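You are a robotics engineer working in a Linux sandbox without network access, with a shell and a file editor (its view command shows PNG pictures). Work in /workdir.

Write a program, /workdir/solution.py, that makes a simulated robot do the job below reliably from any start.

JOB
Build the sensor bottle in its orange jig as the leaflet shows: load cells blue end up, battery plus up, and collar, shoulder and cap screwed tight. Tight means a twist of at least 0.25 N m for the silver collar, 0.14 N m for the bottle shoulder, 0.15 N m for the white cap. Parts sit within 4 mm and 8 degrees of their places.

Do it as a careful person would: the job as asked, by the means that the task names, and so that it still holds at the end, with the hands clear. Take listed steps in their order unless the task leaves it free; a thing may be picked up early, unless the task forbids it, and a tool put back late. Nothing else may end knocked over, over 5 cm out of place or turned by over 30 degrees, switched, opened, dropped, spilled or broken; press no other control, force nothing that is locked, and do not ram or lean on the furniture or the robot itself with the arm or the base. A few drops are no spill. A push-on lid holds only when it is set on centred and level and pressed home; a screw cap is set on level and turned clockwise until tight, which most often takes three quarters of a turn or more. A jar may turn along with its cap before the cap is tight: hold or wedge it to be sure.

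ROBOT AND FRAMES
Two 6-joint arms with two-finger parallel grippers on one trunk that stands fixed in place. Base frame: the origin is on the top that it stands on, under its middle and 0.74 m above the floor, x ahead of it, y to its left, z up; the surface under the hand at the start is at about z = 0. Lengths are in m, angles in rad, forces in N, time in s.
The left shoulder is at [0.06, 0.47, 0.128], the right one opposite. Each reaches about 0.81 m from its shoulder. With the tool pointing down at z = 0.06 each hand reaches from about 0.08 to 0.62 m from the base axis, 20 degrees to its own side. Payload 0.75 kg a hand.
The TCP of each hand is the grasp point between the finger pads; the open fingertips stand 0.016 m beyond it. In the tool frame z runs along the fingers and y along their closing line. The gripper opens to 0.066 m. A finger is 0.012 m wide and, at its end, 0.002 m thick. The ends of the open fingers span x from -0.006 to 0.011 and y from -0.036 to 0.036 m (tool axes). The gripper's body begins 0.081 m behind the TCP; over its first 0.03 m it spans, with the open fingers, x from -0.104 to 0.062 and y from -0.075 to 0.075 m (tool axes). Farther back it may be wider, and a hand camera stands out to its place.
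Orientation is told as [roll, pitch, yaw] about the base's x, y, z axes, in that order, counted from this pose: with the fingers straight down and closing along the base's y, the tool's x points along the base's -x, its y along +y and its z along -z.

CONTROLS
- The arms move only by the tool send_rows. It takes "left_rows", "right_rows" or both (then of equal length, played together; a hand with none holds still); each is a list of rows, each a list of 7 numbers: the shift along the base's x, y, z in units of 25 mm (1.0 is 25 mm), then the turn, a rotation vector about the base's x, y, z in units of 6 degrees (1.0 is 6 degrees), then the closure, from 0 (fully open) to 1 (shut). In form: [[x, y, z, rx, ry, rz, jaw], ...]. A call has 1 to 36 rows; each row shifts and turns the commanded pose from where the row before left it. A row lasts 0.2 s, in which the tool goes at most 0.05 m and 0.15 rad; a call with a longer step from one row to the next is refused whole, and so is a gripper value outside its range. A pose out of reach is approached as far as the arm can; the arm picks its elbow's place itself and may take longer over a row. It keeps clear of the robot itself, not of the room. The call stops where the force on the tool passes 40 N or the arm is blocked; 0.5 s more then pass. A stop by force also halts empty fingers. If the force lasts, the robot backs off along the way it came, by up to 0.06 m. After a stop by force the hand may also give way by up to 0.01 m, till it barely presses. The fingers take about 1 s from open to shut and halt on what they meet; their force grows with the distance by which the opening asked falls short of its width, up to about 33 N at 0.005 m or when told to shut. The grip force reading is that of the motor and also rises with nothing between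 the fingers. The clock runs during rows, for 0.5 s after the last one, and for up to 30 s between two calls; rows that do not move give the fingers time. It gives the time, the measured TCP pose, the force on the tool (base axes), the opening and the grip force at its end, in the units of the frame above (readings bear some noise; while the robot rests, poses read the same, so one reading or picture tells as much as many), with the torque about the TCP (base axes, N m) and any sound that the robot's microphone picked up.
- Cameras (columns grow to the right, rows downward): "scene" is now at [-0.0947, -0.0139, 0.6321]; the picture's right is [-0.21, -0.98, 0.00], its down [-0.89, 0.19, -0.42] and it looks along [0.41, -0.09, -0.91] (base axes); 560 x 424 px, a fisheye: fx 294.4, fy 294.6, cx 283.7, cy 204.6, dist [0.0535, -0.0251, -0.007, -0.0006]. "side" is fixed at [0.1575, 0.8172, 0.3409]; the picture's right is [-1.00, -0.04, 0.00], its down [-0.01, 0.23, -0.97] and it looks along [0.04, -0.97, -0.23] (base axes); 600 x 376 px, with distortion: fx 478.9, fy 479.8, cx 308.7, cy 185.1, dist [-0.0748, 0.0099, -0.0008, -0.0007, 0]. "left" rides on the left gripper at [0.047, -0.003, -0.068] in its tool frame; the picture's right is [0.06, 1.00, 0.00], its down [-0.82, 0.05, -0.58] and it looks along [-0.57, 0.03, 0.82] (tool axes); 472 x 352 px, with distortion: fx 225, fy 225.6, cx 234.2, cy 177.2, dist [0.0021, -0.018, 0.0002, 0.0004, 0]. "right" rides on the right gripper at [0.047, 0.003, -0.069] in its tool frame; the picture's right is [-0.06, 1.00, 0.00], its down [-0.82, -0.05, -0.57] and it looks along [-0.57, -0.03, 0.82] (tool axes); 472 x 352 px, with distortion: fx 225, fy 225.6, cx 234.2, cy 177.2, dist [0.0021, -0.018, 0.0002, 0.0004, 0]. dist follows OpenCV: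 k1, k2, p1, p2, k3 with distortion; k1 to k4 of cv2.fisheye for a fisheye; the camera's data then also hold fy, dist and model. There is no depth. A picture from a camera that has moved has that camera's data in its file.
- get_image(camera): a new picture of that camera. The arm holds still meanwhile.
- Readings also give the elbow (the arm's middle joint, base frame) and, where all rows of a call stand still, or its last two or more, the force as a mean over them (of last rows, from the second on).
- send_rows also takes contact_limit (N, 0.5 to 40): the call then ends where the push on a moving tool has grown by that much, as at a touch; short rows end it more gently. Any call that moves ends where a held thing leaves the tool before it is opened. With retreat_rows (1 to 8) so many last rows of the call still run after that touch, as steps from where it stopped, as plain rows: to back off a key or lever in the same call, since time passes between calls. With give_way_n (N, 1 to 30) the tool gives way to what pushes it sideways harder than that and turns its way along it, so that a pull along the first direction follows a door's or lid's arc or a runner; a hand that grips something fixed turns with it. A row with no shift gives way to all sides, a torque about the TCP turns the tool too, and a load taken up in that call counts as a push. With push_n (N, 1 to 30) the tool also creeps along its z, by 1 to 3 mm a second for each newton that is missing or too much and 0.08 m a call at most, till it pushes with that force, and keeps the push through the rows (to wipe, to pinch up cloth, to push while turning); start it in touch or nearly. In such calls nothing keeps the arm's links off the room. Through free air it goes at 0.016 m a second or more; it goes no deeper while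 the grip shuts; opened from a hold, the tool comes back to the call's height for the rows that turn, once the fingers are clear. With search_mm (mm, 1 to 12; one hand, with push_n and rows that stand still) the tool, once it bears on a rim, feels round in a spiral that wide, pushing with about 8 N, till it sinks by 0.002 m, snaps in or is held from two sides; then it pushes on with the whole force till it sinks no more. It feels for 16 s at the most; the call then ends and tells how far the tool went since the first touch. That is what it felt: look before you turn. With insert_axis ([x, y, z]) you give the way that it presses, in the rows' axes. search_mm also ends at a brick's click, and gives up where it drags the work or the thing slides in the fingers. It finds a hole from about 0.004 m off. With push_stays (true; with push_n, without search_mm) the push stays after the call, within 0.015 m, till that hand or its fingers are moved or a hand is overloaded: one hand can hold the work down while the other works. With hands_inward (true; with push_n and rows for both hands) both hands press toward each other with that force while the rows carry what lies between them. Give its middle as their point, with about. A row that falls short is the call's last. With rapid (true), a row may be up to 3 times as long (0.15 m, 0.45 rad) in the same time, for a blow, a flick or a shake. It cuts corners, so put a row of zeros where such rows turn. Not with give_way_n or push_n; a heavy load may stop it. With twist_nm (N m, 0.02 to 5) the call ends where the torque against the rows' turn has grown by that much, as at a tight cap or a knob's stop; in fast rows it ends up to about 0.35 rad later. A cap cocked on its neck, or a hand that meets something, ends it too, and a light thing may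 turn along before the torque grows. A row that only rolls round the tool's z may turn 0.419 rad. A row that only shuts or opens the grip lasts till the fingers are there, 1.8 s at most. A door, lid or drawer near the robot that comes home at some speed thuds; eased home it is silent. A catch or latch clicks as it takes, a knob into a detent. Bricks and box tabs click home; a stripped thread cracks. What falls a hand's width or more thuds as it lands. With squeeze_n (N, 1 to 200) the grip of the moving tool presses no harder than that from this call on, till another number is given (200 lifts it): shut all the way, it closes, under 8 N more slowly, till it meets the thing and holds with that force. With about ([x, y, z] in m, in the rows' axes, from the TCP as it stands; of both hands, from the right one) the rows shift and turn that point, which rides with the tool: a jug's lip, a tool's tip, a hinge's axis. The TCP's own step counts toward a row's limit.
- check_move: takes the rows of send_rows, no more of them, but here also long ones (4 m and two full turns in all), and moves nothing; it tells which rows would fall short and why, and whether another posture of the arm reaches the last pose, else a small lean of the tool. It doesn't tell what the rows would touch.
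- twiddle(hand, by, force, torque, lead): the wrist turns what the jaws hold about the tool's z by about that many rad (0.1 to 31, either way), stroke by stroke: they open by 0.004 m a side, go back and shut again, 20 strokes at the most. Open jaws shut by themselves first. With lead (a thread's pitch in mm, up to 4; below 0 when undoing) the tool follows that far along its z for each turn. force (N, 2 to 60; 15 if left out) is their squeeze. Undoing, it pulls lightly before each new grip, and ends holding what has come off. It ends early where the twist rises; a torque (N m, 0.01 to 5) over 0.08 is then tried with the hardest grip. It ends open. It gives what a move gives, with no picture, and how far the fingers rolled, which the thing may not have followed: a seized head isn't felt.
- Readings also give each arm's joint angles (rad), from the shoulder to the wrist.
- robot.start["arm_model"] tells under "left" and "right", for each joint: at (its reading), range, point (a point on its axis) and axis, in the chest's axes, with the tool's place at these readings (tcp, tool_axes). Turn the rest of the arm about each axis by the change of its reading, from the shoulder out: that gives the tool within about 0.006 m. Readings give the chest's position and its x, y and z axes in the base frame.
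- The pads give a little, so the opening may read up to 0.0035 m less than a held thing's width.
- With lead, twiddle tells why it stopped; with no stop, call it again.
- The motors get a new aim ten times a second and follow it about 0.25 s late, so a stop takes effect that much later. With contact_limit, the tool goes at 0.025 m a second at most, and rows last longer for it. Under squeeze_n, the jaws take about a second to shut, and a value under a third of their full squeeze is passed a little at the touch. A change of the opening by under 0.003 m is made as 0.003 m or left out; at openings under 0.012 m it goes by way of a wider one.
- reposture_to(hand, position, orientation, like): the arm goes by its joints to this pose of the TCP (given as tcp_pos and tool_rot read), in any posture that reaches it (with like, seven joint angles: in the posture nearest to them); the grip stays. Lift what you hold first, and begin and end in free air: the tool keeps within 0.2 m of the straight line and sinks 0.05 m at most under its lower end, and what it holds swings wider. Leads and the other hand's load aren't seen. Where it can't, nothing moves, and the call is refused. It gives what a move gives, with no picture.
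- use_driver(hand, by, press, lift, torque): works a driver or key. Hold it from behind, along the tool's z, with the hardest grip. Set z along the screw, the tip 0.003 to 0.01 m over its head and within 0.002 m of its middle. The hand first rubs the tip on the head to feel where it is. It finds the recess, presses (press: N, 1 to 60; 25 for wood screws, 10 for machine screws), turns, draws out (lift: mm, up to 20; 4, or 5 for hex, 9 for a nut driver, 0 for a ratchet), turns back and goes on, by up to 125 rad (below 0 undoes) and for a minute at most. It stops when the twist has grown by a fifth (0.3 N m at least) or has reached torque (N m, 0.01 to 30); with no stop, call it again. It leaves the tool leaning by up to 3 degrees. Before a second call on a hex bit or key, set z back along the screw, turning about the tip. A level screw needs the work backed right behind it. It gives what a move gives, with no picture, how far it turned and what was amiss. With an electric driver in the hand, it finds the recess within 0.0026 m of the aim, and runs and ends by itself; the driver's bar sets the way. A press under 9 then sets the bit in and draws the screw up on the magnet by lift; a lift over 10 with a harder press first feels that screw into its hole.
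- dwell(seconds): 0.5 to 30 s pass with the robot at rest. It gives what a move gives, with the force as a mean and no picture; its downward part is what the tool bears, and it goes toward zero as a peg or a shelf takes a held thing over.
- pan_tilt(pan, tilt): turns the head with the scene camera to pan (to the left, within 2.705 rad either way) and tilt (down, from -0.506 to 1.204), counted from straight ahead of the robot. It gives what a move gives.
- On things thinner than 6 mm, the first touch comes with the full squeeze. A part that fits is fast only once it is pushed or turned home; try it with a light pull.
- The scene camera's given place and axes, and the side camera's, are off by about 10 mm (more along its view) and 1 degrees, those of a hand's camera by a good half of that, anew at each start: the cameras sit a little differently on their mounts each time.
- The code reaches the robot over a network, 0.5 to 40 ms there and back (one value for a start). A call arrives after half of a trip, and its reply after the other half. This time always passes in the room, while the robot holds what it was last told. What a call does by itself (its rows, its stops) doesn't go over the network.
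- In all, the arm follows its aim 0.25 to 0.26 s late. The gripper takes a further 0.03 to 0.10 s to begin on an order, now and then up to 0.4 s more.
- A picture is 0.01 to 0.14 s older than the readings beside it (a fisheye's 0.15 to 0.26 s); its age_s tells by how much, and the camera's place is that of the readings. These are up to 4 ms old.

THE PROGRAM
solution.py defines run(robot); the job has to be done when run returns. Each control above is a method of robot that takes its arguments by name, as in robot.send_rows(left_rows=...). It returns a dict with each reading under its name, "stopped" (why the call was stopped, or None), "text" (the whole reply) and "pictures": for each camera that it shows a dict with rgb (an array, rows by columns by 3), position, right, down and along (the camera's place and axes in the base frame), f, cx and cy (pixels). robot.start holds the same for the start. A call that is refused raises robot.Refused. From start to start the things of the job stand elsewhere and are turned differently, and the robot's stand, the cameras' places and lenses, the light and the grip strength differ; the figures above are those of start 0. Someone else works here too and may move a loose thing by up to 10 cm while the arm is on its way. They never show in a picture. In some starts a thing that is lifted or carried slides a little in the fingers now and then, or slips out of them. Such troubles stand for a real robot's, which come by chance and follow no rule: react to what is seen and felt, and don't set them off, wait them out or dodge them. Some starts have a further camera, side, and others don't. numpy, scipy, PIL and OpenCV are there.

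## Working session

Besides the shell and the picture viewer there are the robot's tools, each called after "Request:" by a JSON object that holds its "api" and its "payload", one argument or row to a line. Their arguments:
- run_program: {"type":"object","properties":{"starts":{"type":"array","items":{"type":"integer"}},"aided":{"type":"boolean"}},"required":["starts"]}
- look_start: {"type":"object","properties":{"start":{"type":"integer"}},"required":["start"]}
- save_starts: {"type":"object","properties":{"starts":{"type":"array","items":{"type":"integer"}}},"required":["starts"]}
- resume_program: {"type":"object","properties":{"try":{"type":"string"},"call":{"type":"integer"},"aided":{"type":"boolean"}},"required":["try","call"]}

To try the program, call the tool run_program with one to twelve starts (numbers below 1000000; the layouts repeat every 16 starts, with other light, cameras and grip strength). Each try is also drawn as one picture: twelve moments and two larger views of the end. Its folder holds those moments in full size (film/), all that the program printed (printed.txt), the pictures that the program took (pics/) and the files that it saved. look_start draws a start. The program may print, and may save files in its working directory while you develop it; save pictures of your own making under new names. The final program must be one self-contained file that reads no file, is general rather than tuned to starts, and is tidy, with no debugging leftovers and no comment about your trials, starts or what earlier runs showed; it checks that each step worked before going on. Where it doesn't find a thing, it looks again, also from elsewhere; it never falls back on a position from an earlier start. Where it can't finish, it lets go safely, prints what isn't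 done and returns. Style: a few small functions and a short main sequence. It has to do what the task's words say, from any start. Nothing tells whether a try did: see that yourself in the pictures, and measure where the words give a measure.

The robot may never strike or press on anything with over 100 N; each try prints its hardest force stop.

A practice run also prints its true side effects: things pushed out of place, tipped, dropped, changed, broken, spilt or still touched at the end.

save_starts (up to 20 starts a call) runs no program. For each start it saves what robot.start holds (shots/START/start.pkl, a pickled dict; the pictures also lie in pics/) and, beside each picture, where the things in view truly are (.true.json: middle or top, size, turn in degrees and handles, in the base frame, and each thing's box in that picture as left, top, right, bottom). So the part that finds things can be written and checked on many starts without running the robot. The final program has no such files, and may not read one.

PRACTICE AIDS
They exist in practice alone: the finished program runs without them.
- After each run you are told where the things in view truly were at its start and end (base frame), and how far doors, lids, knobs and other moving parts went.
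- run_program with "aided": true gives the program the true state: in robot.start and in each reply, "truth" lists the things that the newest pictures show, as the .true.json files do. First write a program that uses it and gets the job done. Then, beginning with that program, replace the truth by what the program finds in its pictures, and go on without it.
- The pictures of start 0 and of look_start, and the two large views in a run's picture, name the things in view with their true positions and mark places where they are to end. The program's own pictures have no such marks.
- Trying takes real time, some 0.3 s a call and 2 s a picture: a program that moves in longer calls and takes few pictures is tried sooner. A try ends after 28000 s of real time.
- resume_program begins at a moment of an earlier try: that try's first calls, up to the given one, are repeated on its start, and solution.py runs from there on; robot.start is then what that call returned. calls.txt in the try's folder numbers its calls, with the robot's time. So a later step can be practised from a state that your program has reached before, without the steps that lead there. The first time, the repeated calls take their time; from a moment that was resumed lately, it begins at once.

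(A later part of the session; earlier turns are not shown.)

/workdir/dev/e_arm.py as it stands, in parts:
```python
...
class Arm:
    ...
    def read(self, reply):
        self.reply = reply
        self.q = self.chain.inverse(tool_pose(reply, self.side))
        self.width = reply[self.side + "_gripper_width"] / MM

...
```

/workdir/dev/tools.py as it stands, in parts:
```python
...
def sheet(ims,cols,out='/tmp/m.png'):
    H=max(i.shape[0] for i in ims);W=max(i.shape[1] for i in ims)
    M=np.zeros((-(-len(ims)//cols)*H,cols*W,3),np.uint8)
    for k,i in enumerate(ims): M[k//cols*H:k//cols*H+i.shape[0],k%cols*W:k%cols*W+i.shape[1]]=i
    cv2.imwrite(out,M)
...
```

```bash
cd /workdir/dev; cat c_shapes.py d_calib.py e_arm.py
```

```text
# ---------------------------------------------------------------- shapes (in millimetres)

def lathe(profile, stuff, at=(0, 0), steps=48):
    """Faces of a turned shape.  The profile's (radius, height) points run up its outside."""
    angles = np.linspace(0, 2 * np.pi, steps + 1)
    rings = [np.c_[at[0] + r * np.cos(angles), at[1] + r * np.sin(angles), np.full(steps + 1, z)]
             for r, z in profile]
    stuff = [stuff] * len(profile) if isinstance(stuff, str) else stuff
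    return [([a[i], a[i + 1], b[i + 1], b[i]], m)
            for a, b, m in zip(rings, rings[1:], stuff) for i in range(steps)]


def loft(lower, upper, stuff):
    """Faces of the solid between two convex outlines, both anticlockwise from above."""
    n = len(lower)
    walls = [[lower[i], lower[(i + 1) % n], upper[(i + 1) % n], upper[i]] for i in range(n)]
    return [(face, stuff) for face in walls + [lower[::-1], upper]]


def rectangle(x, y, z, length, width):
    return [(x + a * length / 2, y + b * width / 2, z) for a, b in ((-1, -1), (1, -1), (1, 1), (-1, 1))]


def block(x, y, length, width, bottom, top, stuff):
    return loft(rectangle(x, y, bottom, length, width), rectangle(x, y, top, length, width), stuff)


def placed(faces, T):
    return [(apply(T, face), stuff) for face, stuff in faces]


def finger_faces(width):
    """The two fingertips at this opening, in the tool's frame."""
    def section(z, x0, x1, y0, y1):
        return rectangle((x0 + x1) / 2, (width + y0 + y1) / 2, z, x1 - x0, y1 - y0)
    return mirrored(loft(section(-26, -17.4, 16.5, 4.3, 20.3), section(16, -1.6, 8.4, -0.1, 1.4), "finger"))


def knuckle_faces(width):
    return mirrored(block(0, width / 2 + 20, 66, 34, -55, -24, "finger"))


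def mirrored(faces):
    return faces + [([(x, -y, z) for x, y, z in face[::-1]], stuff) for face, stuff in faces]


def pad_faces():
    """A curved black shell on a white spine, whose foot is the tab that goes into the slot."""
    def arc(radius, angle, z):
        return radius * np.cos(angle) - PAD_RADIUS, radius * np.sin(angle), z
    angles, faces = np.linspace(-40, 40, 11) * DEG, block(0, 0, 3.8, 15.9, 0, 90.05, "white")
    for a, b in zip(angles, angles[1:]):
        stave = loft(*([arc(26.3, a, z), arc(30.7, a, z), arc(30.7, b, z), arc(26.3, b, z)]
                       for z in (15.3, 90)), "black")
        faces += [stave[i] for i in (1, 3, 4, 5) + (0,) * bool(a == angles[0]) + (2,) * bool(b == angles[-1])]
    return faces


def frame_faces():
    """The green base with its eight slots, and the tube."""
    faces = lathe([(0, 17.5), (31, 17.5), (31, BASE_TOP), (0, BASE_TOP)], "green")
    faces += lathe([(10.5, BASE_TOP), (10.5, TUBE_TOP), (7.4, TUBE_TOP), (7.4, 100), (0, 100)],
                   ["metal", "metal", "hole", "hole"])
    slots = [(rectangle(CELL_RADIUS, 0, BASE_TOP + 0.02, 8.8, 12.8), "hole"),
             (rectangle(PAD_RADIUS, 0, BASE_TOP + 0.02, 4.3, 16.9), "hole")]
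    return faces + [face for turn in QUARTERS for face in placed(slots, turn)]


def rack_faces():
    faces = block(0, 0, 116, 230, 0, 5, "white")
    for y in RACK_ROWS:
        faces += block(-30, y, 16.4, 20.2, 5, 20, "white") + block(30, y, 15, 30, 5, 20, "white")
    return faces


BASE_TOP, TUBE_TOP, CELL_RADIUS, PAD_RADIUS = 42, 126, 16.65, 25.4
RACK_ROWS = (-82.5, -27.5, 27.5, 82.5)
QUARTERS = [pose(turn=Z * k * 90 * DEG) for k in range(4)]
SHAPES = {
    "jig": block(0, 0, 100.3, 100.3, 0, 5, "orange"),
    "frame": frame_faces(),
    "rack": rack_faces(),
    "stand": block(0, 0, 44, 44, 0, 5, "white") + lathe([(12.2, 5), (12.2, 25), (8.7, 25), (8.7, 5)], "white"),
    "weight": lathe([(0, 0), (7, 0), (7, 111), (0, 111)], "brass"),
    "cell": block(0, 0, 8, 12, 0, 54.4, "metal") + block(0, 0, 8, 12, 54.4, 64, "blue"),
    "pad": pad_faces(),
    "collar": lathe([(0, 0), (30.8, 0), (30.8, 5), (25, 5), (25, 29), (22.5, 29), (22.5, 25.2), (0, 25.2)],
                    "metal"),
    "board": lathe([(0, 0), (22.3, 0), (22.3, 1.8), (15.3, 1.8), (15.3, 13), (12.7, 13), (12.7, 2), (0, 2)],
                   "purple"),
    "battery": lathe([(0, 0), (12.1, 0), (12.1, 21), (9.7, 21), (0, 21)], ["yellow"] * 3 + ["metal"]),
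    "shoulder": lathe([(0, 25), (28, 25), (28, 0), (30.8, 0), (30.8, 29.5), (17.4, 58.2), (12.9, 58.2),
                       (12.9, 79), (0, 79)], "green"),
    "ring": lathe([(14.3, 0), (21.2, 0), (21.2, 8.5), (14.3, 8.5), (14.3, 0)], "teal"),
    "cap": lathe([(0, 0), (16.8, 0), (16.8, 16.7), (0, 16.7)], "white"),
}


# ---------------------------------------------------------------- where a hand truly is

class Calibration:
    """Learns one arm's errors from the camera poses that pictures of fixed things give.

    The errors: joint zeros (6), joint gains (6), sag under gravity (6), the arm's footing (6)
    and the camera's mount (6).
    """

    SPREAD = np.r_[[0.04] * 6, [0.008] * 6, [0.03] * 6, 0.015, 0.015, 0.003, 0.003, 0.003, 0.02,
                   [0.001] * 3, [0.008] * 3]

    def __init__(self, chain, mount):
        self.chain, self.first_mount = chain, mount
        self.errors, self.cov, self.sightings = np.zeros(30), np.diag(self.SPREAD ** 2), []

    @property
    def mount(self):
        return moved(self.first_mount, self.errors[24:])

    @property
    def footing(self):
        return moved(pose(self.chain.shoulder), self.errors[18:24]) @ pose(-self.chain.shoulder)

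    def drivers(self, q):
        """What the gain and the sag of each joint are multiplied with."""
        weight = apply(self.chain.forward(q), [0, 0, -0.1])
        return q - [1.0, 0.3, 1.2, 0, 1.5, 0], self.chain.jacobian(q, weight)[2] + [0, 0.4, 0.25, 0, 0, 0]

    def tool(self, q):
        """The tool's true pose at these joint readings."""
        zeros, gains, sags = self.errors[:18].reshape(3, 6)
        swing, load = self.drivers(q)
        return self.footing @ self.chain.forward(q + zeros + gains * swing + sags * load)

    def joints(self, goal, rounds=3):
        """The joint readings at which the tool truly has this pose, or None."""
        back, zeros = inv(self.footing), self.errors[:6]
        q = self.chain.inverse(back @ goal, lambda q: back @ self.tool(q - zeros), rounds)
        return None if q is None else q - zeros

    def camera(self, q):
        """The camera's pose, and how it depends on the errors."""
        tool = self.tool(q)
        camera = tool @ self.mount
        swing, load = self.drivers(q)
        J = self.chain.jacobian(q + self.errors[:6], camera[:3, 3])
        return camera, np.c_[J, J * swing, J * load, lever_arm(camera[:3, 3] - self.chain.shoulder),
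                             both(tool[:3, :3])]

    def doubt(self, q):
        """The camera's pose and its covariance."""
        camera, H = self.camera(q)
        return camera, H @ self.cov @ H.T + wobble(camera)

    def learn(self, q, camera, cov):
        self.sightings.append((q, camera, np.linalg.inv(cov + wobble(camera))))
        for _ in range(3):
            lhs, rhs = np.diag(self.SPREAD ** -2), -self.errors / self.SPREAD ** 2
            for q, camera, weight in self.sightings:
                expected, H = self.camera(q)
                miss = gap(expected, camera)
                weight = weight / max(1.0, miss @ weight @ miss / 40) if len(self.sightings) > 4 else weight
                lhs, rhs = lhs + H.T @ weight @ H, rhs + H.T @ weight @ miss
            self.cov = np.linalg.inv(lhs)
            self.errors = self.errors + self.cov @ rhs


def both(R):
    """Turns a shift and a rotation vector together."""
    return np.kron(np.eye(2), R)


def lever_arm(offset):
    """Carries a shift and turn over to a point at this offset."""
    A = np.eye(6)
    A[:3, 3:] = np.cross(np.eye(3), offset).T
    return A


def spread(shift, turn, axes=np.eye(3)):
    """A pose's covariance from its likely errors in mm and degrees along the given axes."""
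    sigma = np.r_[np.ones(3) * shift * MM, np.ones(3) * turn * DEG]
    return both(axes) @ np.diag(sigma ** 2) @ both(axes).T


def wobble(camera):
    """What no calibration explains: play in the joints and noise in the readings."""
    A = lever_arm(-0.1 * camera[:3, 2])
    return A @ spread(0.35, 0.12) @ A.T


# ---------------------------------------------------------------- moving an arm

class Setback(Exception):
    """A step did not work out."""


class Arm:
    """One arm.  Each joint trails its command by a dead band, which the moves make up for."""

    BAND = np.array([4.3, 9, 6.5, 4, 2, 4]) / 1000
    ROW = np.r_[[25 * MM] * 3, [6 * DEG] * 3]
    OPEN = 66

    def __init__(self, robot, side):
        self.robot, self.side, self.chain = robot, side, Chain(robot.start, side)
        self.read(robot.start)
        self.lead, self.jaw, self.held = np.zeros(6), 0.0, None
        self.told_mount = inv(tool_pose(robot.start, side)) @ View(robot.start["pictures"][side]).T
        self.calibration = Calibration(self.chain, self.told_mount)

    @property
    def tool(self):
        return self.calibration.tool(self.q)

    def read(self, reply):
        self.reply = reply
        self.q = self.chain.inverse(tool_pose(reply, self.side))
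        self.width = reply[self.side + "_gripper_width"] / MM

    def send(self, aims, **options):
        """Commands these joint angles in turn.  Returns why the arm stopped short, if it did."""
        poses = [self.chain.forward(aim) for aim in [self.q + self.lead, *aims]]
        rows = [[*(gap(a, b) / self.ROW), self.jaw] for a, b in zip(poses, poses[1:])]
        for i in range(0, len(rows), 36):
            self.read(self.robot.send_rows(**{self.side + "_rows": rows[i:i + 36]}, **options))
            if self.reply["stopped"] or "push_n" in options:
                self.lead = np.zeros(6)
                return self.reply["stopped"]
        self.lead = aims[-1] - self.q
        return None

    def follow(self, path, stride=35):
        """Goes through these joint angles, by so many millimetres a row at the most."""
        aims, q, lead = [], self.q, np.clip(self.lead, -self.BAND, self.BAND)
        for goal in path:
            lead = np.where(np.abs(goal - q) > 0.7 * self.BAND + 0.002, np.sign(goal - q) * self.BAND, lead)
            rows = int(self.sweep(q, goal) / (stride * MM) * 1.4) + 1
            shares = np.linspace(0, 1, rows + 1)[1:]
            shares = 0.6 * shares + 0.4 * (1 - np.cos(np.pi * shares)) / 2
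            aims += [q + lead + (goal - q) * share for share in shares]
            q = goal
        stopped = self.send(aims)
        self.lead = np.clip(self.lead, -self.BAND, self.BAND)
        if stopped:
            raise Setback(f"the {self.side} arm stopped: {stopped}")

    def sweep(self, a, b):
        """How far the hand travels between two postures; a turn counts as at a 0.27 m radius."""
        poses = [self.chain.forward(q) for q in np.linspace(a, b, 5)]
        steps = [gap(p, q) for p, q in zip(poses, poses[1:])]
        return 4 * max(max(norm(step[:3]), 0.27 * norm(step[3:])) for step in steps)

    def joints(self, goal):
        q = self.calibration.joints(goal)
        if q is None:
            raise Setback(f"out of the {self.side} arm's reach")
        return q

    def go(self, goal, within=3, stride=12):
        """Takes the tool straight to this pose, till it is within so many millimetres."""
        for _ in range(4):
            start = self.tool
            step = gap(start, goal)
            if norm(step[:3]) < within * MM and norm(step[3:]) < 0.4 * within * DEG:
                return
            legs = int(norm(step[:3]) / 0.03) + 1
            self.follow([self.joints(moved(start, step * (i + 1) / legs)) for i in range(legs)], stride)

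    def aim_after(self, shift, turn=(0, 0, 0), point=(0, 0, 0)):
        """The command that differs from the last by this shift, and this turn about a point of the tool."""
        tool = self.tool
        goal = moved(tool @ pose(point), np.r_[shift, turn]) @ inv(pose(point))
        return self.lead + self.joints(goal)

    def nudge(self, shift, rows=1, **options):
        start = self.q + self.lead
        return self.send(list(np.linspace(start, self.aim_after(shift), rows + 1)[1:]), **options)

    def lower(self, goal, point=(0, 0, 0), within=0.4):
        """Comes down on this pose in small steps and steers the given point of the tool on the way.

        The joints that lower the hand never turn back, so only the first has a dead band to cross.
        """
        spot = apply(goal, point)
        allowed = apply(self.tool, point)[2] - spot[2] + 0.008
        for i in range(24):
            miss = spot - apply(self.tool, point)
            if miss[2] > -within * MM or allowed < 0:
                break
            swing = self.chain.jacobian(self.q, spot)[:3, 0]
            aside = miss @ unit(swing)
            drop = np.clip(-0.35 * miss[2], 0.8 * MM, 6 * MM)
            if abs(aside) > within * MM and miss[2] > -2.5 * MM and i < 16:
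                drop = 0
            along = np.clip(0.7 * (miss * [1, 1, 0] - aside * unit(swing)), -0.5 * drop, 0.5 * drop)
            turn = gap(self.tool, goal)[3:]
            aim = self.aim_after(along - Z * drop, 0.5 * turn * (miss[2] < -5 * MM and norm(turn) > 0.7 * DEG), point)
            lead = np.clip(aim[0] - self.q[0], -0.007, 0.007)
            if abs(aside) > 0.75 * within * MM:
                aim[0] += 0.5 * aside / norm(swing) + np.sign(aside) * max(0, 0.003 - np.sign(aside) * lead)
            else:
                aim[0] -= 0.3 * lead
            allowed -= drop
            if self.send([aim]):
                break
        return spot - apply(self.tool, point)

    def grip(self, width, squeeze=200):
        """Sets the opening in millimetres."""
        self.jaw = float(np.clip(1 - width / self.OPEN, 0, 1))
        self.send([self.q + self.lead] * 3, squeeze_n=squeeze)

    def look(self):
        """A picture from the hand's camera, which is placed where the calibration puts it."""
        view = View(self.robot.get_image(camera=self.side)["pictures"][self.side])
        view.T, view.cov = self.calibration.doubt(self.q)
        return view

    def finger_bodies(self, cov=None):
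        """The fingers as the hand's camera sees them."""
        T = inv(self.calibration.mount)
        return [Body(Mesh(finger_faces(self.width)), T, cov), Body(Mesh(knuckle_faces(self.width)), T)]
```

```bash
cd /workdir/dev; cat f_plan.py g_job.py
```

```text
# ---------------------------------------------------------------- keeping clear of things

class Thing:
    """Something on the table, and its pose there."""

    def __init__(self, kind, T):
        self.kind, self.T, self.mesh = kind, T, mesh_of(kind)


@cache
def mesh_of(kind):
    return Mesh(SHAPES[kind])


@cache
def cloud_of(kind, spacing):
    return mesh_of(kind).cloud(spacing)


@cache
def hand_cloud(width):
    """Points on a hand with this opening, and the room that each of them needs."""
    body = block(-21, 0, 166, 150, -111, -81, "finger") + block(-30, 0, 160, 80, -165, -111, "finger")
    body += block(0, 0, 80, 90, -240, -165, "finger") + block(50, 0, 24, 24, -81, -56, "finger")
    knuckles = loft(rectangle(0, width / 2 + 24, -81, 60, 36), rectangle(0, width / 2 + 12.3, -26, 34, 16), "finger")
    clouds = [Mesh(finger_faces(width)).cloud(2.5), Mesh(mirrored(knuckles)).cloud(8), Mesh(body).cloud(16)]
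    return np.concatenate(clouds), np.repeat([0, 4 * MM, 8 * MM], [len(cloud) for cloud in clouds])


class Space:
    """What is in one arm's way."""

    def __init__(self, bench, arm, without=()):
        other = bench.other(arm)
        clouds = [apply(t.T, cloud_of(t.kind, SPACING.get(t.kind, 2.5)))
                  for t in bench.things + bench.fixtures if t not in (*without, arm.held)]
        if other not in without:
            clouds.append(apply(other.tool, hand_cloud(other.OPEN)[0]))
        self.arm, self.tree = arm, cKDTree(np.concatenate(clouds))

    def room(self, q, width, load=None):
        """How near the hand, the points that it carries and the forearm come to anything."""
        points, needs = hand_cloud(round(width))
        if load is not None:
            points, needs = np.r_[points, load], np.r_[needs, np.zeros(len(load))]
        forearm = np.linspace(*self.arm.chain.joint_axes(q)[0][[2, 4]], 8)
        points, needs = apply(self.arm.calibration.tool(q), points), np.r_[needs, [0.04] * 8]
        near = np.r_[self.tree.query(points, distance_upper_bound=0.04)[0],
                     self.tree.query(forearm, distance_upper_bound=0.08)[0]]
        return min(0.03, (np.minimum(near, np.r_[points, forearm][:, 2]) - needs).min())

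    def passable(self, a, b, load, ends):
        """Whether the way from posture a to b keeps clear; near the route's ends less room will do."""
        count = int(self.arm.sweep(a, b) / 0.012) + 2
        for q in np.linspace(a, b, count)[np.argsort(np.arange(count) * 0.618 % 1)]:
            tip = self.arm.chain.forward(q)[:3, 3]
            needed = min(0.022, *(0.7 * room + 0.2 * norm(tip - place) for place, room in ends))
            if self.room(q, self.arm.width, load) < needed:
                return False
        return True

    def route(self, goal):
        """Postures that lead the arm to the goal posture without touching anything."""
        arm, rng = self.arm, np.random.default_rng(0)
        load = apply(arm.held.in_hand, cloud_of(arm.held.kind, 4)) if arm.held else None
        ends = [(arm.chain.forward(q)[:3, 3], self.room(q, arm.width, load)) for q in (arm.q, goal)]
        if self.passable(arm.q, goal, load, ends):
            return [goal]
        exits = [arm.q], [goal]
        for i in range(120):
            found, others = exits[i % 2], exits[1 - i % 2]
            noise = rng.normal(size=6) * [0.2, 0.2, 0.2, 0.2, 0.2, 0.6] * np.clip((i - 5) / 30, 0, 1.5)
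            q = found[0] + noise + (0.1 + 0.1 * (i // 2 % 4)) * np.array([0, -1, 0, 0, 0.7, 0])
            q = np.clip(q, LIMITS[0], LIMITS[1])
            if not self.passable(found[0], q, load, ends):
                continue
            found.append(q)
            for other in sorted(others, key=lambda other: norm(other - q))[:3]:
                if self.passable(q, other, load, ends):
                    return [q, other][::1 - 2 * (i % 2)] + [goal]
        raise Setback(f"the {arm.side} arm finds no free way")


LIMITS = np.array([[-1.2, -1.2, 0.42, -2.4, 0.25, -2.95], [2.7, 1.1, 2.75, 2.4, 2.12, 2.95]])
SPACING = {"frame": 1.5, "cell": 1.5, "pad": 2, "rack": 4, "jig": 4, "wall": 12, "mast": 8, "foot": 10}
SHAPES.update({
    "wall": [([(0, -230, 0), (0, 230, 0), (45, 230, 62), (45, -230, 62)], "white"),
             ([(45, -700, 0), (45, 700, 0), (45, 700, 62), (45, -700, 62)], "white"),
             ([(45, -700, 62), (45, 700, 62), (90, 700, 300), (90, -700, 300)], "white")],
    "mast": lathe([(58, 0), (58, 12), (0, 12)], "black")
    + loft(rectangle(0, 0, 0, 75, 70), rectangle(-190, 0, 600, 60, 55), "black"),
    "foot": lathe([(105, 0), (105, 22), (65, 22), (65, 170), (0, 170)], "black"),
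})


def strain(arm, q):
    """How near a posture is to the limits of the joints; None beyond them."""
    if q is None or np.any(q < LIMITS[0]) or np.any(q > LIMITS[1]):
        return None
    left = np.minimum(q - LIMITS[0], LIMITS[1] - q)
    return np.sum(np.clip(1 - left / [0.3, 0.2, 0.3, 1.2, 0.15, 0.8], 0, 1) ** 2) + 0.05 * q[5] ** 2


# ---------------------------------------------------------------- grips

class Grip:
    """How a kind of part is pinched.  Sizes are in millimetres, angles in degrees.

    Each hold is the hand's tilt toward its camera's side and the point of the fingers (x, z) that
    lies on the part's axis at the given height.  The first hold is the one preferred.
    """

    def __init__(self, width, gape, height, holds, yaws=range(0, 360, 15), off_axis=0):
        self.width, self.gape = width, gape
        self.families = [(abs(tilt - holds[0][0]) / 40, [
            pose(turn=Z * yaw * DEG) @ pose(np.array([0, off_axis * np.sin(-yaw * DEG), height]) * MM, -Y * tilt * DEG)
            @ pose(turn=TOOL_DOWN) @ pose(-np.array([x, 0, z]) * MM) for yaw in yaws])
            for tilt, x, z in holds]


GRIPS = {
    "weight": Grip(14, 30, 104, [(tilt, 3, 9) for tilt in (10, 0, 20, 30, 40)]),
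    "cell": Grip(12, 20, 57, [(30, 1, 11), (22, 0.5, 11), (40, 1.5, 11), (50, 2, 11),
                              (-12, 6, 11), (-20, 6, 11), (-30, 5, 11), (-4, 8, 11)], (0, 180)),
    "pad": Grip(7.3, 13, 85, [(tilt, 3, 12.5) for tilt in (5, 0, 10, 15, 20, -5, -10, -15)], (90, 270), 1.7),
    "collar": Grip(50, 66, 17, [(0, 0, 8)]),
    "board": Grip(30.6, 46, 9, [(tilt, 2, 12) for tilt in (0, 10, 20)]),
    "battery": Grip(24.2, 40, 16.5, [(tilt, 2, 13) for tilt in (0, 10, 20)]),
    "shoulder": Grip(25.8, 42, 72, [(0, 0, 6)]),
    "ring": Grip(42.4, 58, 5, [(tilt, 2, 13.5) for tilt in (0, 10, 20)]),
    "cap": Grip(33.6, 50, 9, [(0, 0, 11)]),
}


class Place:
    """Where a part rests, how far it rises to come free, and where it is on its way there."""

    def __init__(self, T, depth, way_out=Z * 0.015, holder=None, drop=0):
        self.T, self.depth, self.holder = T, depth, holder
        self.release = raised(T, drop)
        self.hover = raised(T, depth + 0.007)
        self.gate = pose(way_out) @ self.hover


def best_grasp(space, place, grip, grasps):
    """The cost and the grasp with which the arm is best at ease at this place."""
    arm, rated, best = space.arm, [], (np.inf, None)
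    for grasp in grasps:
        postures = []
        for T in (place.gate, place.hover, place.release):
            q = arm.calibration.joints(T @ grasp, 2)
            if strain(arm, q) is None:
                break
            postures.append(q)
        else:
            rated.append((max(strain(arm, q) for q in postures), postures, grasp))
    for cost, postures, grasp in sorted(rated, key=lambda entry: entry[0]):
        if cost >= best[0]:
            break
        rooms = [space.room(q, grip.gape) for q in postures]
        cost += 1.5 * np.exp(-min(rooms) / 0.003) + np.exp(-rooms[0] / 0.01)
        if min(rooms) > 0.7 * MM and cost < best[0]:
            best = cost, grasp
    return best


def plan_carry(bench, part, source, target):
    """The cost, arm and two grasps for taking the part from one place to the other."""
    grip, best = GRIPS[part.kind], (np.inf, None, None, None)
    for arm in bench.arms:
        space = Space(bench, arm, [part, *bench.arms])
        for cost, grasps in sorted(grip.families, key=lambda family: family[0]):
            if cost >= best[0]:
                break
            setting, set_grasp = best_grasp(space, target, grip, grasps)
            if cost + setting < best[0]:
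                taking, take_grasp = best_grasp(space, source, grip, grasps)
                if cost + setting + taking < best[0]:
                    best = cost + setting + taking, arm, take_grasp, set_grasp
    return best


# ---------------------------------------------------------------- the bench

class Bench:
    """The arms and everything that is known to be on the table."""

    def __init__(self, robot):
        self.robot, self.things = robot, []
        self.arms = [Arm(robot, side) for side in ("left", "right")]
        self.fixtures = [Thing("mast", pose())] + [Thing("foot", pose(arm.chain.shoulder * [1, 1, 0]))
                                                   for arm in self.arms]

    def other(self, arm):
        return self.arms[arm is self.arms[0]]

    def all(self, kind):
        return [thing for thing in self.things if thing.kind == kind]

    def one(self, kind):
        return self.all(kind)[0]

    def travel(self, arm, q):
        arm.follow(Space(self, arm).route(q))

    def park(self, arm):
        if norm(arm.q - PARKED) > 0.1:
            self.travel(arm, PARKED)

    def see(self, arm, doubts, reach=10, view=None):
        """Fits the given things, whose poses have these covariances, to a new picture."""
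        view = view or arm.look()
        if arm.held:
            arm.held.T = view.T @ inv(arm.calibration.mount) @ arm.held.in_hand
        to_camera, bodies = inv(view.T), {}
        turn = both(to_camera[:3, :3])
        for thing in self.things:
            if thing in doubts:
                bodies[thing] = Body(thing.mesh, to_camera @ thing.T, turn @ doubts[thing] @ turn.T)
            elif any(norm((thing.T - other.T)[:2, 3]) < 0.16 for other in doubts):
                bodies[thing] = Body(thing.mesh, to_camera @ thing.T)
        fit(view, [*bodies.values(), *arm.finger_bodies()], reach)
        for body in bodies.values():
            body.place = view.T @ body.T
        return bodies


PARKED = np.array([0.0, -0.35, 1.75, 0, 1.7, 0])


def viewpoints(bench, arm, target, count):
    """Postures, as unlike each other as can be, from which the hand's camera sees this point."""
    space, found = Space(bench, arm), []
    for yaw in range(0, 360, 20):
        for tilt, distance in ((0, 0.24), (20, 0.25), (40, 0.28), (55, 0.32)):
            R = pose(turn=Z * yaw * DEG) @ pose(turn=-Y * tilt * DEG) @ pose(turn=TOOL_DOWN)
            sight = arm.told_mount[:3, 3] + distance * unit(np.array([-0.3, 0, 1]))
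            q = arm.calibration.joints(pose(target) @ R @ pose(-sight), 2)
            if strain(arm, q) is not None and strain(arm, q) < 1 and space.room(q, arm.OPEN) > 0.029:
                found.append((q, tilt))
    if not found:
        return []
    chosen = [min(found, key=lambda entry: strain(arm, entry[0]) + entry[1] / 100)[0]]
    while len(chosen) < min(count, len(found)):
        chosen.append(max(found, key=lambda entry: min(norm(entry[0] - q) for q in chosen) - entry[1] / 100)[0])
    return chosen


def calibrate(bench, arm):
    """Finds where the camera sits on the hand, and the arm's errors, from pictures of the jig."""
    jig, frame = bench.one("jig"), bench.one("frame")
    landmark = Mesh(SHAPES["jig"] + SHAPES["frame"])
    fingers = arm.finger_bodies(spread(5, 0.6))[0]
    sightings = []
    for q in viewpoints(bench, arm, jig.T[:3, 3] + Z * 0.04, 5):
        bench.travel(arm, q)
        view = arm.look()
        for reach in (10, 4) if sightings else (25, 10, 4):
            fit(view, [fingers], reach)
        fingers.prior, fingers.cov = fingers.T, np.linalg.inv(0.75 * np.linalg.inv(fingers.cov) + np.linalg.inv(fingers.doubt) / 4)
        body = Body(landmark, inv(view.T) @ jig.T, spread(10, 4))
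        for reach in (40, 12, 5):
            fit(view, [body, Body(fingers.mesh, fingers.T)], reach)
        note("calibrate", view, [body, fingers], arm.side, gap(view.T @ body.T, jig.T))
        if body.match > 0.6:
            camera = jig.T @ inv(body.T)
            A = both(camera[:3, :3]) @ lever_arm(-body.T[:3, 3])
            sightings.append((arm.q, camera, 4 * A @ body.doubt @ A.T))
            arm.calibration = Calibration(arm.chain, inv(fingers.T))
            for sighting in sightings:
                arm.calibration.learn(*sighting)
    bench.park(arm)


# ---------------------------------------------------------------- taking and setting down

STANDING = spread([6, 6, 1], [0.5, 0.5, 0.5])
IN_SOCKET = spread([4, 4, 1], [5, 5, 6])
SEATED = spread([2, 2, 0.7], [0.4, 0.4, 1])


def take(bench, arm, part, place, grasp):
    grip = GRIPS[part.kind]
    bench.park(bench.other(arm))
    arm.grip(grip.gape)
    bench.travel(arm, arm.joints(place.gate @ grasp))
    doubt = IN_SOCKET if place.holder else STANDING
    part.T = bench.see(arm, {part: doubt}, 20)[part].place
    arm.go(raised(part.T, 0.018) @ grasp, 2)
    part.T = bench.see(arm, {part: doubt}, 6)[part].place
    note("lowered", None, None, arm.lower(part.T @ grasp, within=0.8) / MM)
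    part.in_hand = inv(arm.tool) @ part.T
    arm.grip(0)
    arm.held = part
    note("gripped", None, None, arm.width, gap(inv(grasp), part.in_hand))
    arm.go(pose(place.gate[:3, 3] - place.T[:3, 3]) @ arm.tool, 4)
    check_hold(bench, arm)


def in_fingers(arm, scale=1.0):
    """How a held part may lie otherwise than thought: it slides and swivels between the pads."""
    A = lever_arm(arm.tool[:3, :3] @ (arm.held.in_hand[:3, 3] - [0, 0, 0.01]))
    return A @ spread([1.5, 0.8, 1.5], [1.5, 3, 2], arm.tool[:3, :3]) @ A.T * scale ** 2


def check_hold(bench, arm):
    part = arm.held
    body = bench.see(arm, {part: in_fingers(arm)}, 8)[part]
    part.in_hand = arm.calibration.mount @ body.T


def line_up(bench, arm, place):
    """Looks at the held part and its place together.  Returns the pose that the part is to take."""
    part, holder = arm.held, place.holder
    bodies = bench.see(arm, {holder: SEATED, part: in_fingers(arm, 0.5)}, 6)
    part.in_hand = arm.calibration.mount @ bodies[part].T
    return bodies[holder].place @ inv(holder.T) @ place.T
```

```bash
cd /workdir/dev; cat z_debug.py t0.py t3.py off.py tools.py build.sh
```

```text
# ================================================================ development hooks
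import pickle, time, os
np.set_printoptions(precision=1, suppress=True, linewidth=200)
DBG = dict(calls=0, n=0, t0=time.time(), truth=None)
LOG = open("log.txt", "w")
def fmt(a):
    if isinstance(a, np.ndarray) and a.shape == (6,): return "[%s mm %s deg]" % (np.round(a[:3] / MM, 1), np.round(a[3:] / DEG, 1))
    if isinstance(a, (float, np.floating)): return "%.2f" % a
    return str(a)
def log(*a):
    LOG.write("%4d " % DBG["calls"] + " ".join(fmt(x) for x in a) + "\n"); LOG.flush()
def overlay(view, bodies, sc=2):
    im = np.clip(255 * (np.clip(view.rgb, 0, 255) / 255) ** 0.8, 0, 255).astype(np.uint8)[..., ::-1]
    im = cv2.resize(im, None, fx=sc, fy=sc, interpolation=cv2.INTER_CUBIC)
    for k, (b, e) in enumerate([x for x in zip(bodies, outline(view, bodies, 4)) if x[1] is not None]):
        for u in view.project(apply(b.T, e[0])) if len(e[0]) else []:
            u = (u + .5) * sc - .5
            cv2.circle(im, (int(round(u[0])), int(round(u[1]))), 1, [(0, 255, 255), (255, 0, 255), (255, 255, 0), (0, 0, 255)][k % 4], -1)
    return im if view.fisheye else im[::-1, ::-1].copy()
def note(tag, view=None, bodies=None, *a):
    if view is not None:
        os.makedirs("ov", exist_ok=True)
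        cv2.imwrite("ov/%04d.jpg" % DBG["calls"], overlay(view, bodies))
        a = a + tuple("%.2f/%d" % (b.match, b.count) for b in bodies if b.cov is not None)
    log(tag, *a)
class Spy:
    def __init__(self, robot):
        self.robot, self.start, self.Refused = robot, robot.start, robot.Refused
        DBG["truth"] = robot.start.get("truth")
    def __getattr__(self, name):
        if name.startswith("__"): raise AttributeError(name)
        f = getattr(self.robot, name)
        def call(**kw):
            r = f(**kw); DBG["calls"] += 1
            if name == "get_image" and r.get("truth"): DBG["truth"] = r["truth"]
            if r.get("stopped"): log("STOPPED", name, r["stopped"])
            return r
        return call
def truth(word, near=None):
    T = DBG["truth"] or []
    T = T["things"] if isinstance(T, dict) else T
    L = [t for t in T if word in t["name"]]
    if near is not None: L = sorted(L, key=lambda t: norm(np.array(t["centre"]) - near))[:1]
    return [(t["centre"], t.get("yaw"), t.get("tilt")) for t in L]
_see = Bench.see
def see_logged(self, arm, doubts, reach=10, view=None):
    view = view or arm.look()
    bodies = _see(self, arm, doubts, reach, view)
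    note("see", view, [*bodies.values(), *arm.finger_bodies()], *[x for t, b in bodies.items() if b.cov is not None for x in (t.kind, gap(view.T @ b.prior, b.place))])
    return bodies
Bench.see = see_logged
def checkpoint(bench, tag):
    robot = bench.robot
    bench.robot = None
    for a in bench.arms: a.robot = None
    def plain(x):
        if isinstance(x, (Thing, Arm, Calibration, Chain, Bench, Place)):
            if id(x) not in ids:
                ids[id(x)] = len(objs); objs.append(None)
                objs[ids[id(x)]] = (type(x).__name__, {k: plain(v) for k, v in x.__dict__.items() if k != "mesh"})
            return ("@", ids[id(x)])
        if isinstance(x, list): return [plain(v) for v in x]
        return x
    ids, objs = {}, []
    plain(bench)
    pickle.dump((DBG["calls"], objs), open("state_%s.pkl" % tag, "wb"))
    bench.robot = robot
    for a in bench.arms: a.robot = robot
    log("=== checkpoint", tag, "real %.0f s" % (time.time() - DBG["t0"]))
def restore(path, robot):
    DBG["calls"], objs = pickle.load(open(path, "rb"))
    made = [globals()[n].__new__(globals()[n]) for n, _ in objs]
    def live(x):
        if isinstance(x, tuple) and len(x) == 2 and isinstance(x[0], str) and x[0] == "@": return made[x[1]]
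        if isinstance(x, list): return [live(v) for v in x]
        return x
    for m, (n, d) in zip(made, objs):
        m.__dict__.update({k: live(v) for k, v in d.items()})
        if n == "Thing": m.mesh = mesh_of(m.kind)
        if n in ("Arm", "Bench"): m.robot = robot
    return made[0]
def from_truth(bench, T):
    T = T["things"] if isinstance(T, dict) else T
    get = lambda w: [t for t in T if w in t["name"]][0]
    S = pose(np.r_[get("weight")["centre"][:2], 0] - np.array([0.065, -0.105, 0]))
    bench.things += [Thing("jig", S), Thing("frame", S), Thing("rack", S @ pose([0, .215, 0])), Thing("stand", S @ pose([.065, -.105, 0])), Thing("weight", S @ pose([.065, -.105, .006]))]
    for y in RACK_ROWS:
        bench.things += [Thing("cell", S @ pose([-.03, .215 + y * MM, .006])), Thing("pad", S @ pose([.03, .215 + y * MM, .006], -Y * 3 * DEG) @ pose(turn=Z * np.pi))]
    for k in ("collar", "board", "battery", "ring", "cap"):
        bench.things.append(Thing(k, pose(np.r_[get(k)["centre"][:2], 0])))
    t = get("shoulder")
    bench.things.append(Thing("shoulder", pose(t["centre"], Z * (t["yaw"] + 90) * DEG) @ pose(turn=Y * 109 * DEG) @ pose([0, 0, -0.0395])))
    bench.fixtures.append(Thing("wall", S @ pose([0.195, 0.04, 0])))

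def foot(arm, seat):
    T = inv(seat) @ arm.tool @ arm.held.in_hand
    return np.r_[T[:3, 3], rotvec(T)]

def carry(bench, part, source, target):
    t0 = time.time()
    cost, arm, g0, g1 = plan_carry(bench, part, source, target)
    log("plan", part.kind, cost, arm.side, "tilt %.0f" % (np.arcsin(g0[2, 0]) / DEG), "%.1f s" % (time.time() - t0))
    take(bench, arm, part, source, g0)
    if part.kind != "pad": part.in_hand = part.in_hand @ g0 @ inv(g1)
    bench.travel(arm, arm.joints(target.gate @ inv(part.in_hand)))
    check_hold(bench, arm)
    return arm

def search(arm, **kw):
    t = arm.reply["clock"]
    arm.send([arm.q + arm.lead] * 3, insert_axis=[0, 0, -1], **kw)
    log("search %.1f s" % (arm.reply["clock"] - t), [l for l in arm.reply["text"].split("\n") if not l.startswith(("left_", "right_", "chest", "head", "clock"))])

def wiggle(arm, drop, radius, rows=13):
    aims = [arm.aim_after(np.r_[radius * np.sin(np.pi * i / rows) ** 0.5 * np.array([np.cos(i * 1.1), np.sin(i * 1.1)]), -drop * i / rows]) for i in range(1, rows)]
    arm.send(aims + [arm.aim_after(-Z * drop)])

def trial(bench, arm, target, offset, mode=0):
    part = arm.held
    arm.go(raised(target.T, target.depth + 0.011) @ inv(part.in_hand), 2)
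    seat = line_up(bench, arm, target)
    arm.lower(raised(seat @ pose(offset), target.depth + 0.001) @ inv(part.in_hand), part.in_hand[:3, 3])
    a = foot(arm, seat)
    arm.nudge(-Z * 0.004, 4)
    b = foot(arm, seat)
    wiggle(arm, 0.006, (0, 0.002, 0.0035)[mode])
    c = foot(arm, seat)
    sunk = target.depth - c[2]
    log("PECK", mode, part.kind, "at", a, "then", b[:3] / MM, c, "sunk %.1f" % (sunk / MM), arm.reply[arm.side + "_force"])
    keep = part.in_hand
    s2 = line_up(bench, arm, target)
    log("SEEN", part.kind, foot(arm, s2), truth("frame")[0][1:], truth(part.kind, target.T[:3, 3] + Z * 0.04))
    part.in_hand = keep
    return sunk > 0.003, seat

def run(robot):
    robot = Spy(robot)
    bench = restore("/workdir/runs/018_start0/state_pad_in3.pkl", robot)
    left, right = bench.arms
    for a in bench.arms: a.read(robot.robot.start); a.lead = np.zeros(6)
    left.jaw = 1.0
    right.grip(66)
    P = np.array([0.17, 0.05, 0.19])
    left.go(raised(left.tool, 0.1))
    left.go(pose(P) @ pose(turn=TOOL_DOWN) @ pose([0, 0, -0.095]))
    L = []; Q = left.q.copy(); Q[5] = -160 * DEG
    left.follow([Q])
    R = pose(turn=Z * 75 * DEG) @ pose(turn=-Y * 74 * DEG) @ pose(turn=TOOL_DOWN)
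    sight = right.told_mount[:3, 3] + 0.155 * unit(np.array([-0.4, 0, 1]))
    G = pose(P + Z * 0.025) @ R @ pose(-sight)
    step = gap(right.tool, G)
    right.read(robot.send_rows(right_rows=[[*(step / 24 / Arm.ROW), 0]] * 24))
    for yaw in range(-160, 161, 20):
        Q[5] = yaw * DEG
        left.follow([Q.copy()])
        p = robot.get_image(camera="right")["pictures"]["right"]
        L.append((p, View(p).T, left.tool))
        pickle.dump(L, open("L.pkl", "wb"))
import glob,os,json,sys
os.makedirs('/tmp/off',exist_ok=True); os.chdir('/tmp/off')
for f in sorted(glob.glob('/workdir/dev/[a-j]_*.py'))+['/workdir/dev/z_debug.py']: exec(compile(open(f).read(),f,'exec'))
_t=open('/workdir/dev/tools.py').read()
exec(_t[_t.index('def draw('):_t.index('def shape_slopes')]); exec(_t[_t.index('def shape_slopes'):])
def log(*a): print(*[fmt(x) for x in a])
class Fake:
    Refused=Exception
    def __init__(s,n): s.start=pickle.load(open(f'/workdir/shots/{n}/start.pkl','rb'))
import pickle,sys,os,json
for f in ('a_base','b_vis','c_shapes','d_calib'): exec(open(f'/workdir/dev/{f}.py').read())
np.set_printoptions(precision=2,suppress=True,linewidth=170)
def cov(t,r): return np.diag(np.r_[np.ones(3)*t*MM,np.ones(3)*r*DEG]**2)
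def draw(view,bodies,sc=2,box=None):
    im=np.clip(255*(np.clip(view.rgb,0,255)/255)**0.8,0,255).astype(np.uint8)[...,::-1]
    x0,y0,x1,y1=box or (0,0,im.shape[1],im.shape[0])
    im=cv2.resize(im[y0:y1,x0:x1],None,fx=sc,fy=sc,interpolation=cv2.INTER_CUBIC)
    for k,(b,e) in enumerate(zip(bodies,outline(view,bodies))):
        if e is None or not len(e[0]): continue
        for u in view.project(apply(b.T,e[0])):
            u=(u-[x0,y0]+.5)*sc-.5
            cv2.circle(im,(int(round(u[0])),int(round(u[1]))),1 if sc>2 else 0,[(0,255,255),(255,0,255),(255,255,0),(0,0,255)][k%4],-1)
    return im
def sheet(ims,cols,out='/tmp/m.png'):
    H=max(i.shape[0] for i in ims);W=max(i.shape[1] for i in ims)
    M=np.zeros((-(-len(ims)//cols)*H,cols*W,3),np.uint8)
    for k,i in enumerate(ims): M[k//cols*H:k//cols*H+i.shape[0],k%cols*W:k%cols*W+i.shape[1]]=i
    cv2.imwrite(out,M)
def loadpic(path):
    p=json.load(open(path[:-4]+'.json')); p['rgb']=cv2.imread(path)[...,::-1].copy(); return p
def shape_slopes(view,body,edges,meshes,eps):
    """d(normal offset)/d(param) for each sample"""
    pts,along,sides=edges; m=body.mesh
    V=m.corners.reshape(-1,3)
    from scipy.spatial import cKDTree
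    idx=cKDTree(V).query(m.edges.reshape(-1,3))[1].reshape(-1,2)
    A,B=m.edges[:,0],m.edges[:,1]; L=B-A
    t=np.clip((pts@L.T-np.sum(A*L,1))/np.sum(L*L,1),0,1)
    d2=np.sum(pts**2,1)[:,None]-2*pts@A.T+np.sum(A*A,1)-2*t*(pts@L.T-np.sum(A*L,1))+t*t*np.sum(L*L,1)
    e=d2.argmin(1); t=t[np.arange(len(e)),e][:,None]
    seen,px,n=edge_normals(view,body.T,pts,along)
    out=[]
    for m2 in meshes:
        D=m2.corners.reshape(-1,3)-V
        d=D[idx[e,0]]*(1-t)+D[idx[e,1]]*t
        out.append(np.sum((view.project(apply(body.T,pts+d))-px)*n,1)/eps)
    return np.array(out).T
def bundle(items,build,P,free,iters=4,reach=2.0,psig=3.0):
    """items: list of (view,bodies); bodies[0] uses the parametric mesh (build(P) or build(P,item_key))"""
    for it in range(iters):
        cache={}
        H=np.eye(len(free))/psig**2; g=np.zeros(len(free)); res=[]
        for item in items:
            view,bodies=item[:2]; key=item[2:]
            if key not in cache: cache[key]=(Mesh(build(P,*key)),[Mesh(build({**P,k:P[k]+0.05},*key)) for k in free])
            mesh,ms=cache[key]
            b=bodies[0]; b.mesh=mesh
            e=outline(view,bodies)[0]
            if len(e[0])<12: continue
            for w in (reach+1,reach,reach): refine(view,b,e,w)
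            seen,px,n=edge_normals(view,b.T,e[0],e[1])
            f,w=nearest_edges(view,px,n,e[2],reach)
            w=w*np.clip(1-(f/reach)**2,0,1)**2
            Jp=pose_slopes(view,b.T,seen,px,n); Js=shape_slopes(view,b,e,ms,0.05)
            S=np.linalg.inv(b.cov)
            A=np.linalg.inv(Jp.T*w@Jp+S); B=Js.T*w@Jp
            H+=Js.T*w@Js-B@A@B.T; g+=Js.T@(w*f)-B@A@(Jp.T@(w*f)+S@gap(b.T,b.prior))
            res.append(np.sqrt(np.sum(w*f*f)/w.sum()))
        d=np.linalg.solve(H,g); sd=np.sqrt(np.diag(np.linalg.inv(H)))
        for k,x in zip(free,d): P[k]+=x
        print('rms %.3f'%np.mean(res),' '.join('%s=%.2f'%(k,P[k]) for k in free),flush=True)
    print('sd',' '.join('%s=%.2f'%(k,s) for k,s in zip(free,sd)))
    return P
def plot(series,W=520,H=260,title=''):
    """series: list of (x,y)"""
    im=np.full((H,W,3),255,np.uint8); xs=np.concatenate([np.asarray(s[0],float) for s in series]); ys=np.concatenate([np.asarray(s[1],float) for s in series])
    x0,x1,y0,y1=xs.min(),xs.max()+1e-9,ys.min(),ys.max()+1e-9
    f=lambda x,y:(int(40+(x-x0)/(x1-x0)*(W-50)),int(H-20-(y-y0)/(y1-y0)*(H-40)))
    for y in np.linspace(y0,y1,5): cv2.line(im,f(x0,y),f(x1,y),(220,220,220)); cv2.putText(im,'%.3g'%y,(0,f(x0,y)[1]+4),0,.35,(0,0,0))
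    for x in np.linspace(x0,x1,5): cv2.putText(im,'%.3g'%x,(f(x,y0)[0]-12,H-5),0,.35,(0,0,0))
    for k,(x,y) in enumerate(series):
        c=[(200,0,0),(0,0,220),(0,150,0),(0,140,220),(160,0,160),(0,0,0)][k%6]; P=[f(a,b) for a,b in zip(x,y)]
        for a,b in zip(P,P[1:]): cv2.line(im,a,b,c,1,cv2.LINE_AA)
        for a in P: cv2.circle(im,a,2,c,-1)
    cv2.putText(im,title,(45,12),0,.45,(0,0,0)); return im
#!/bin/bash
# build.sh [extra files]
cd /workdir/dev; cat a_*.py b_*.py c_*.py d_*.py e_*.py f_*.py g_*.py $(ls h_*.py i_*.py j_*.py 2>/dev/null) "$@" > /workdir/solution.py
python -m py_compile /workdir/solution.py
```

View /workdir/start0/pics/000_scene.png

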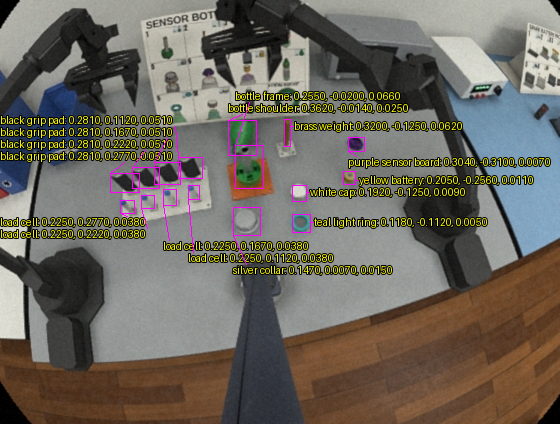

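```bash
cd /workdir; cat > /tmp/padfit.py <<'EOF'
exec(open('/workdir/dev/off.py').read())
L=pickle.load(open('/workdir/runs/020_start0/L.pkl','rb'))
print(len(L))
ims=[]
for k in (0,2,4,6,8,10,12,14):
    p=L[k][0]
    im=p['rgb'][...,::-1]
    ims.append(cv2.resize(im[::-1,::-1][40:260,170:330],None,fx=3,fy=3,interpolation=cv2.INTER_CUBIC))
sheet(ims,4)
EOF
python /tmp/padfit.py
```

```text
17
```

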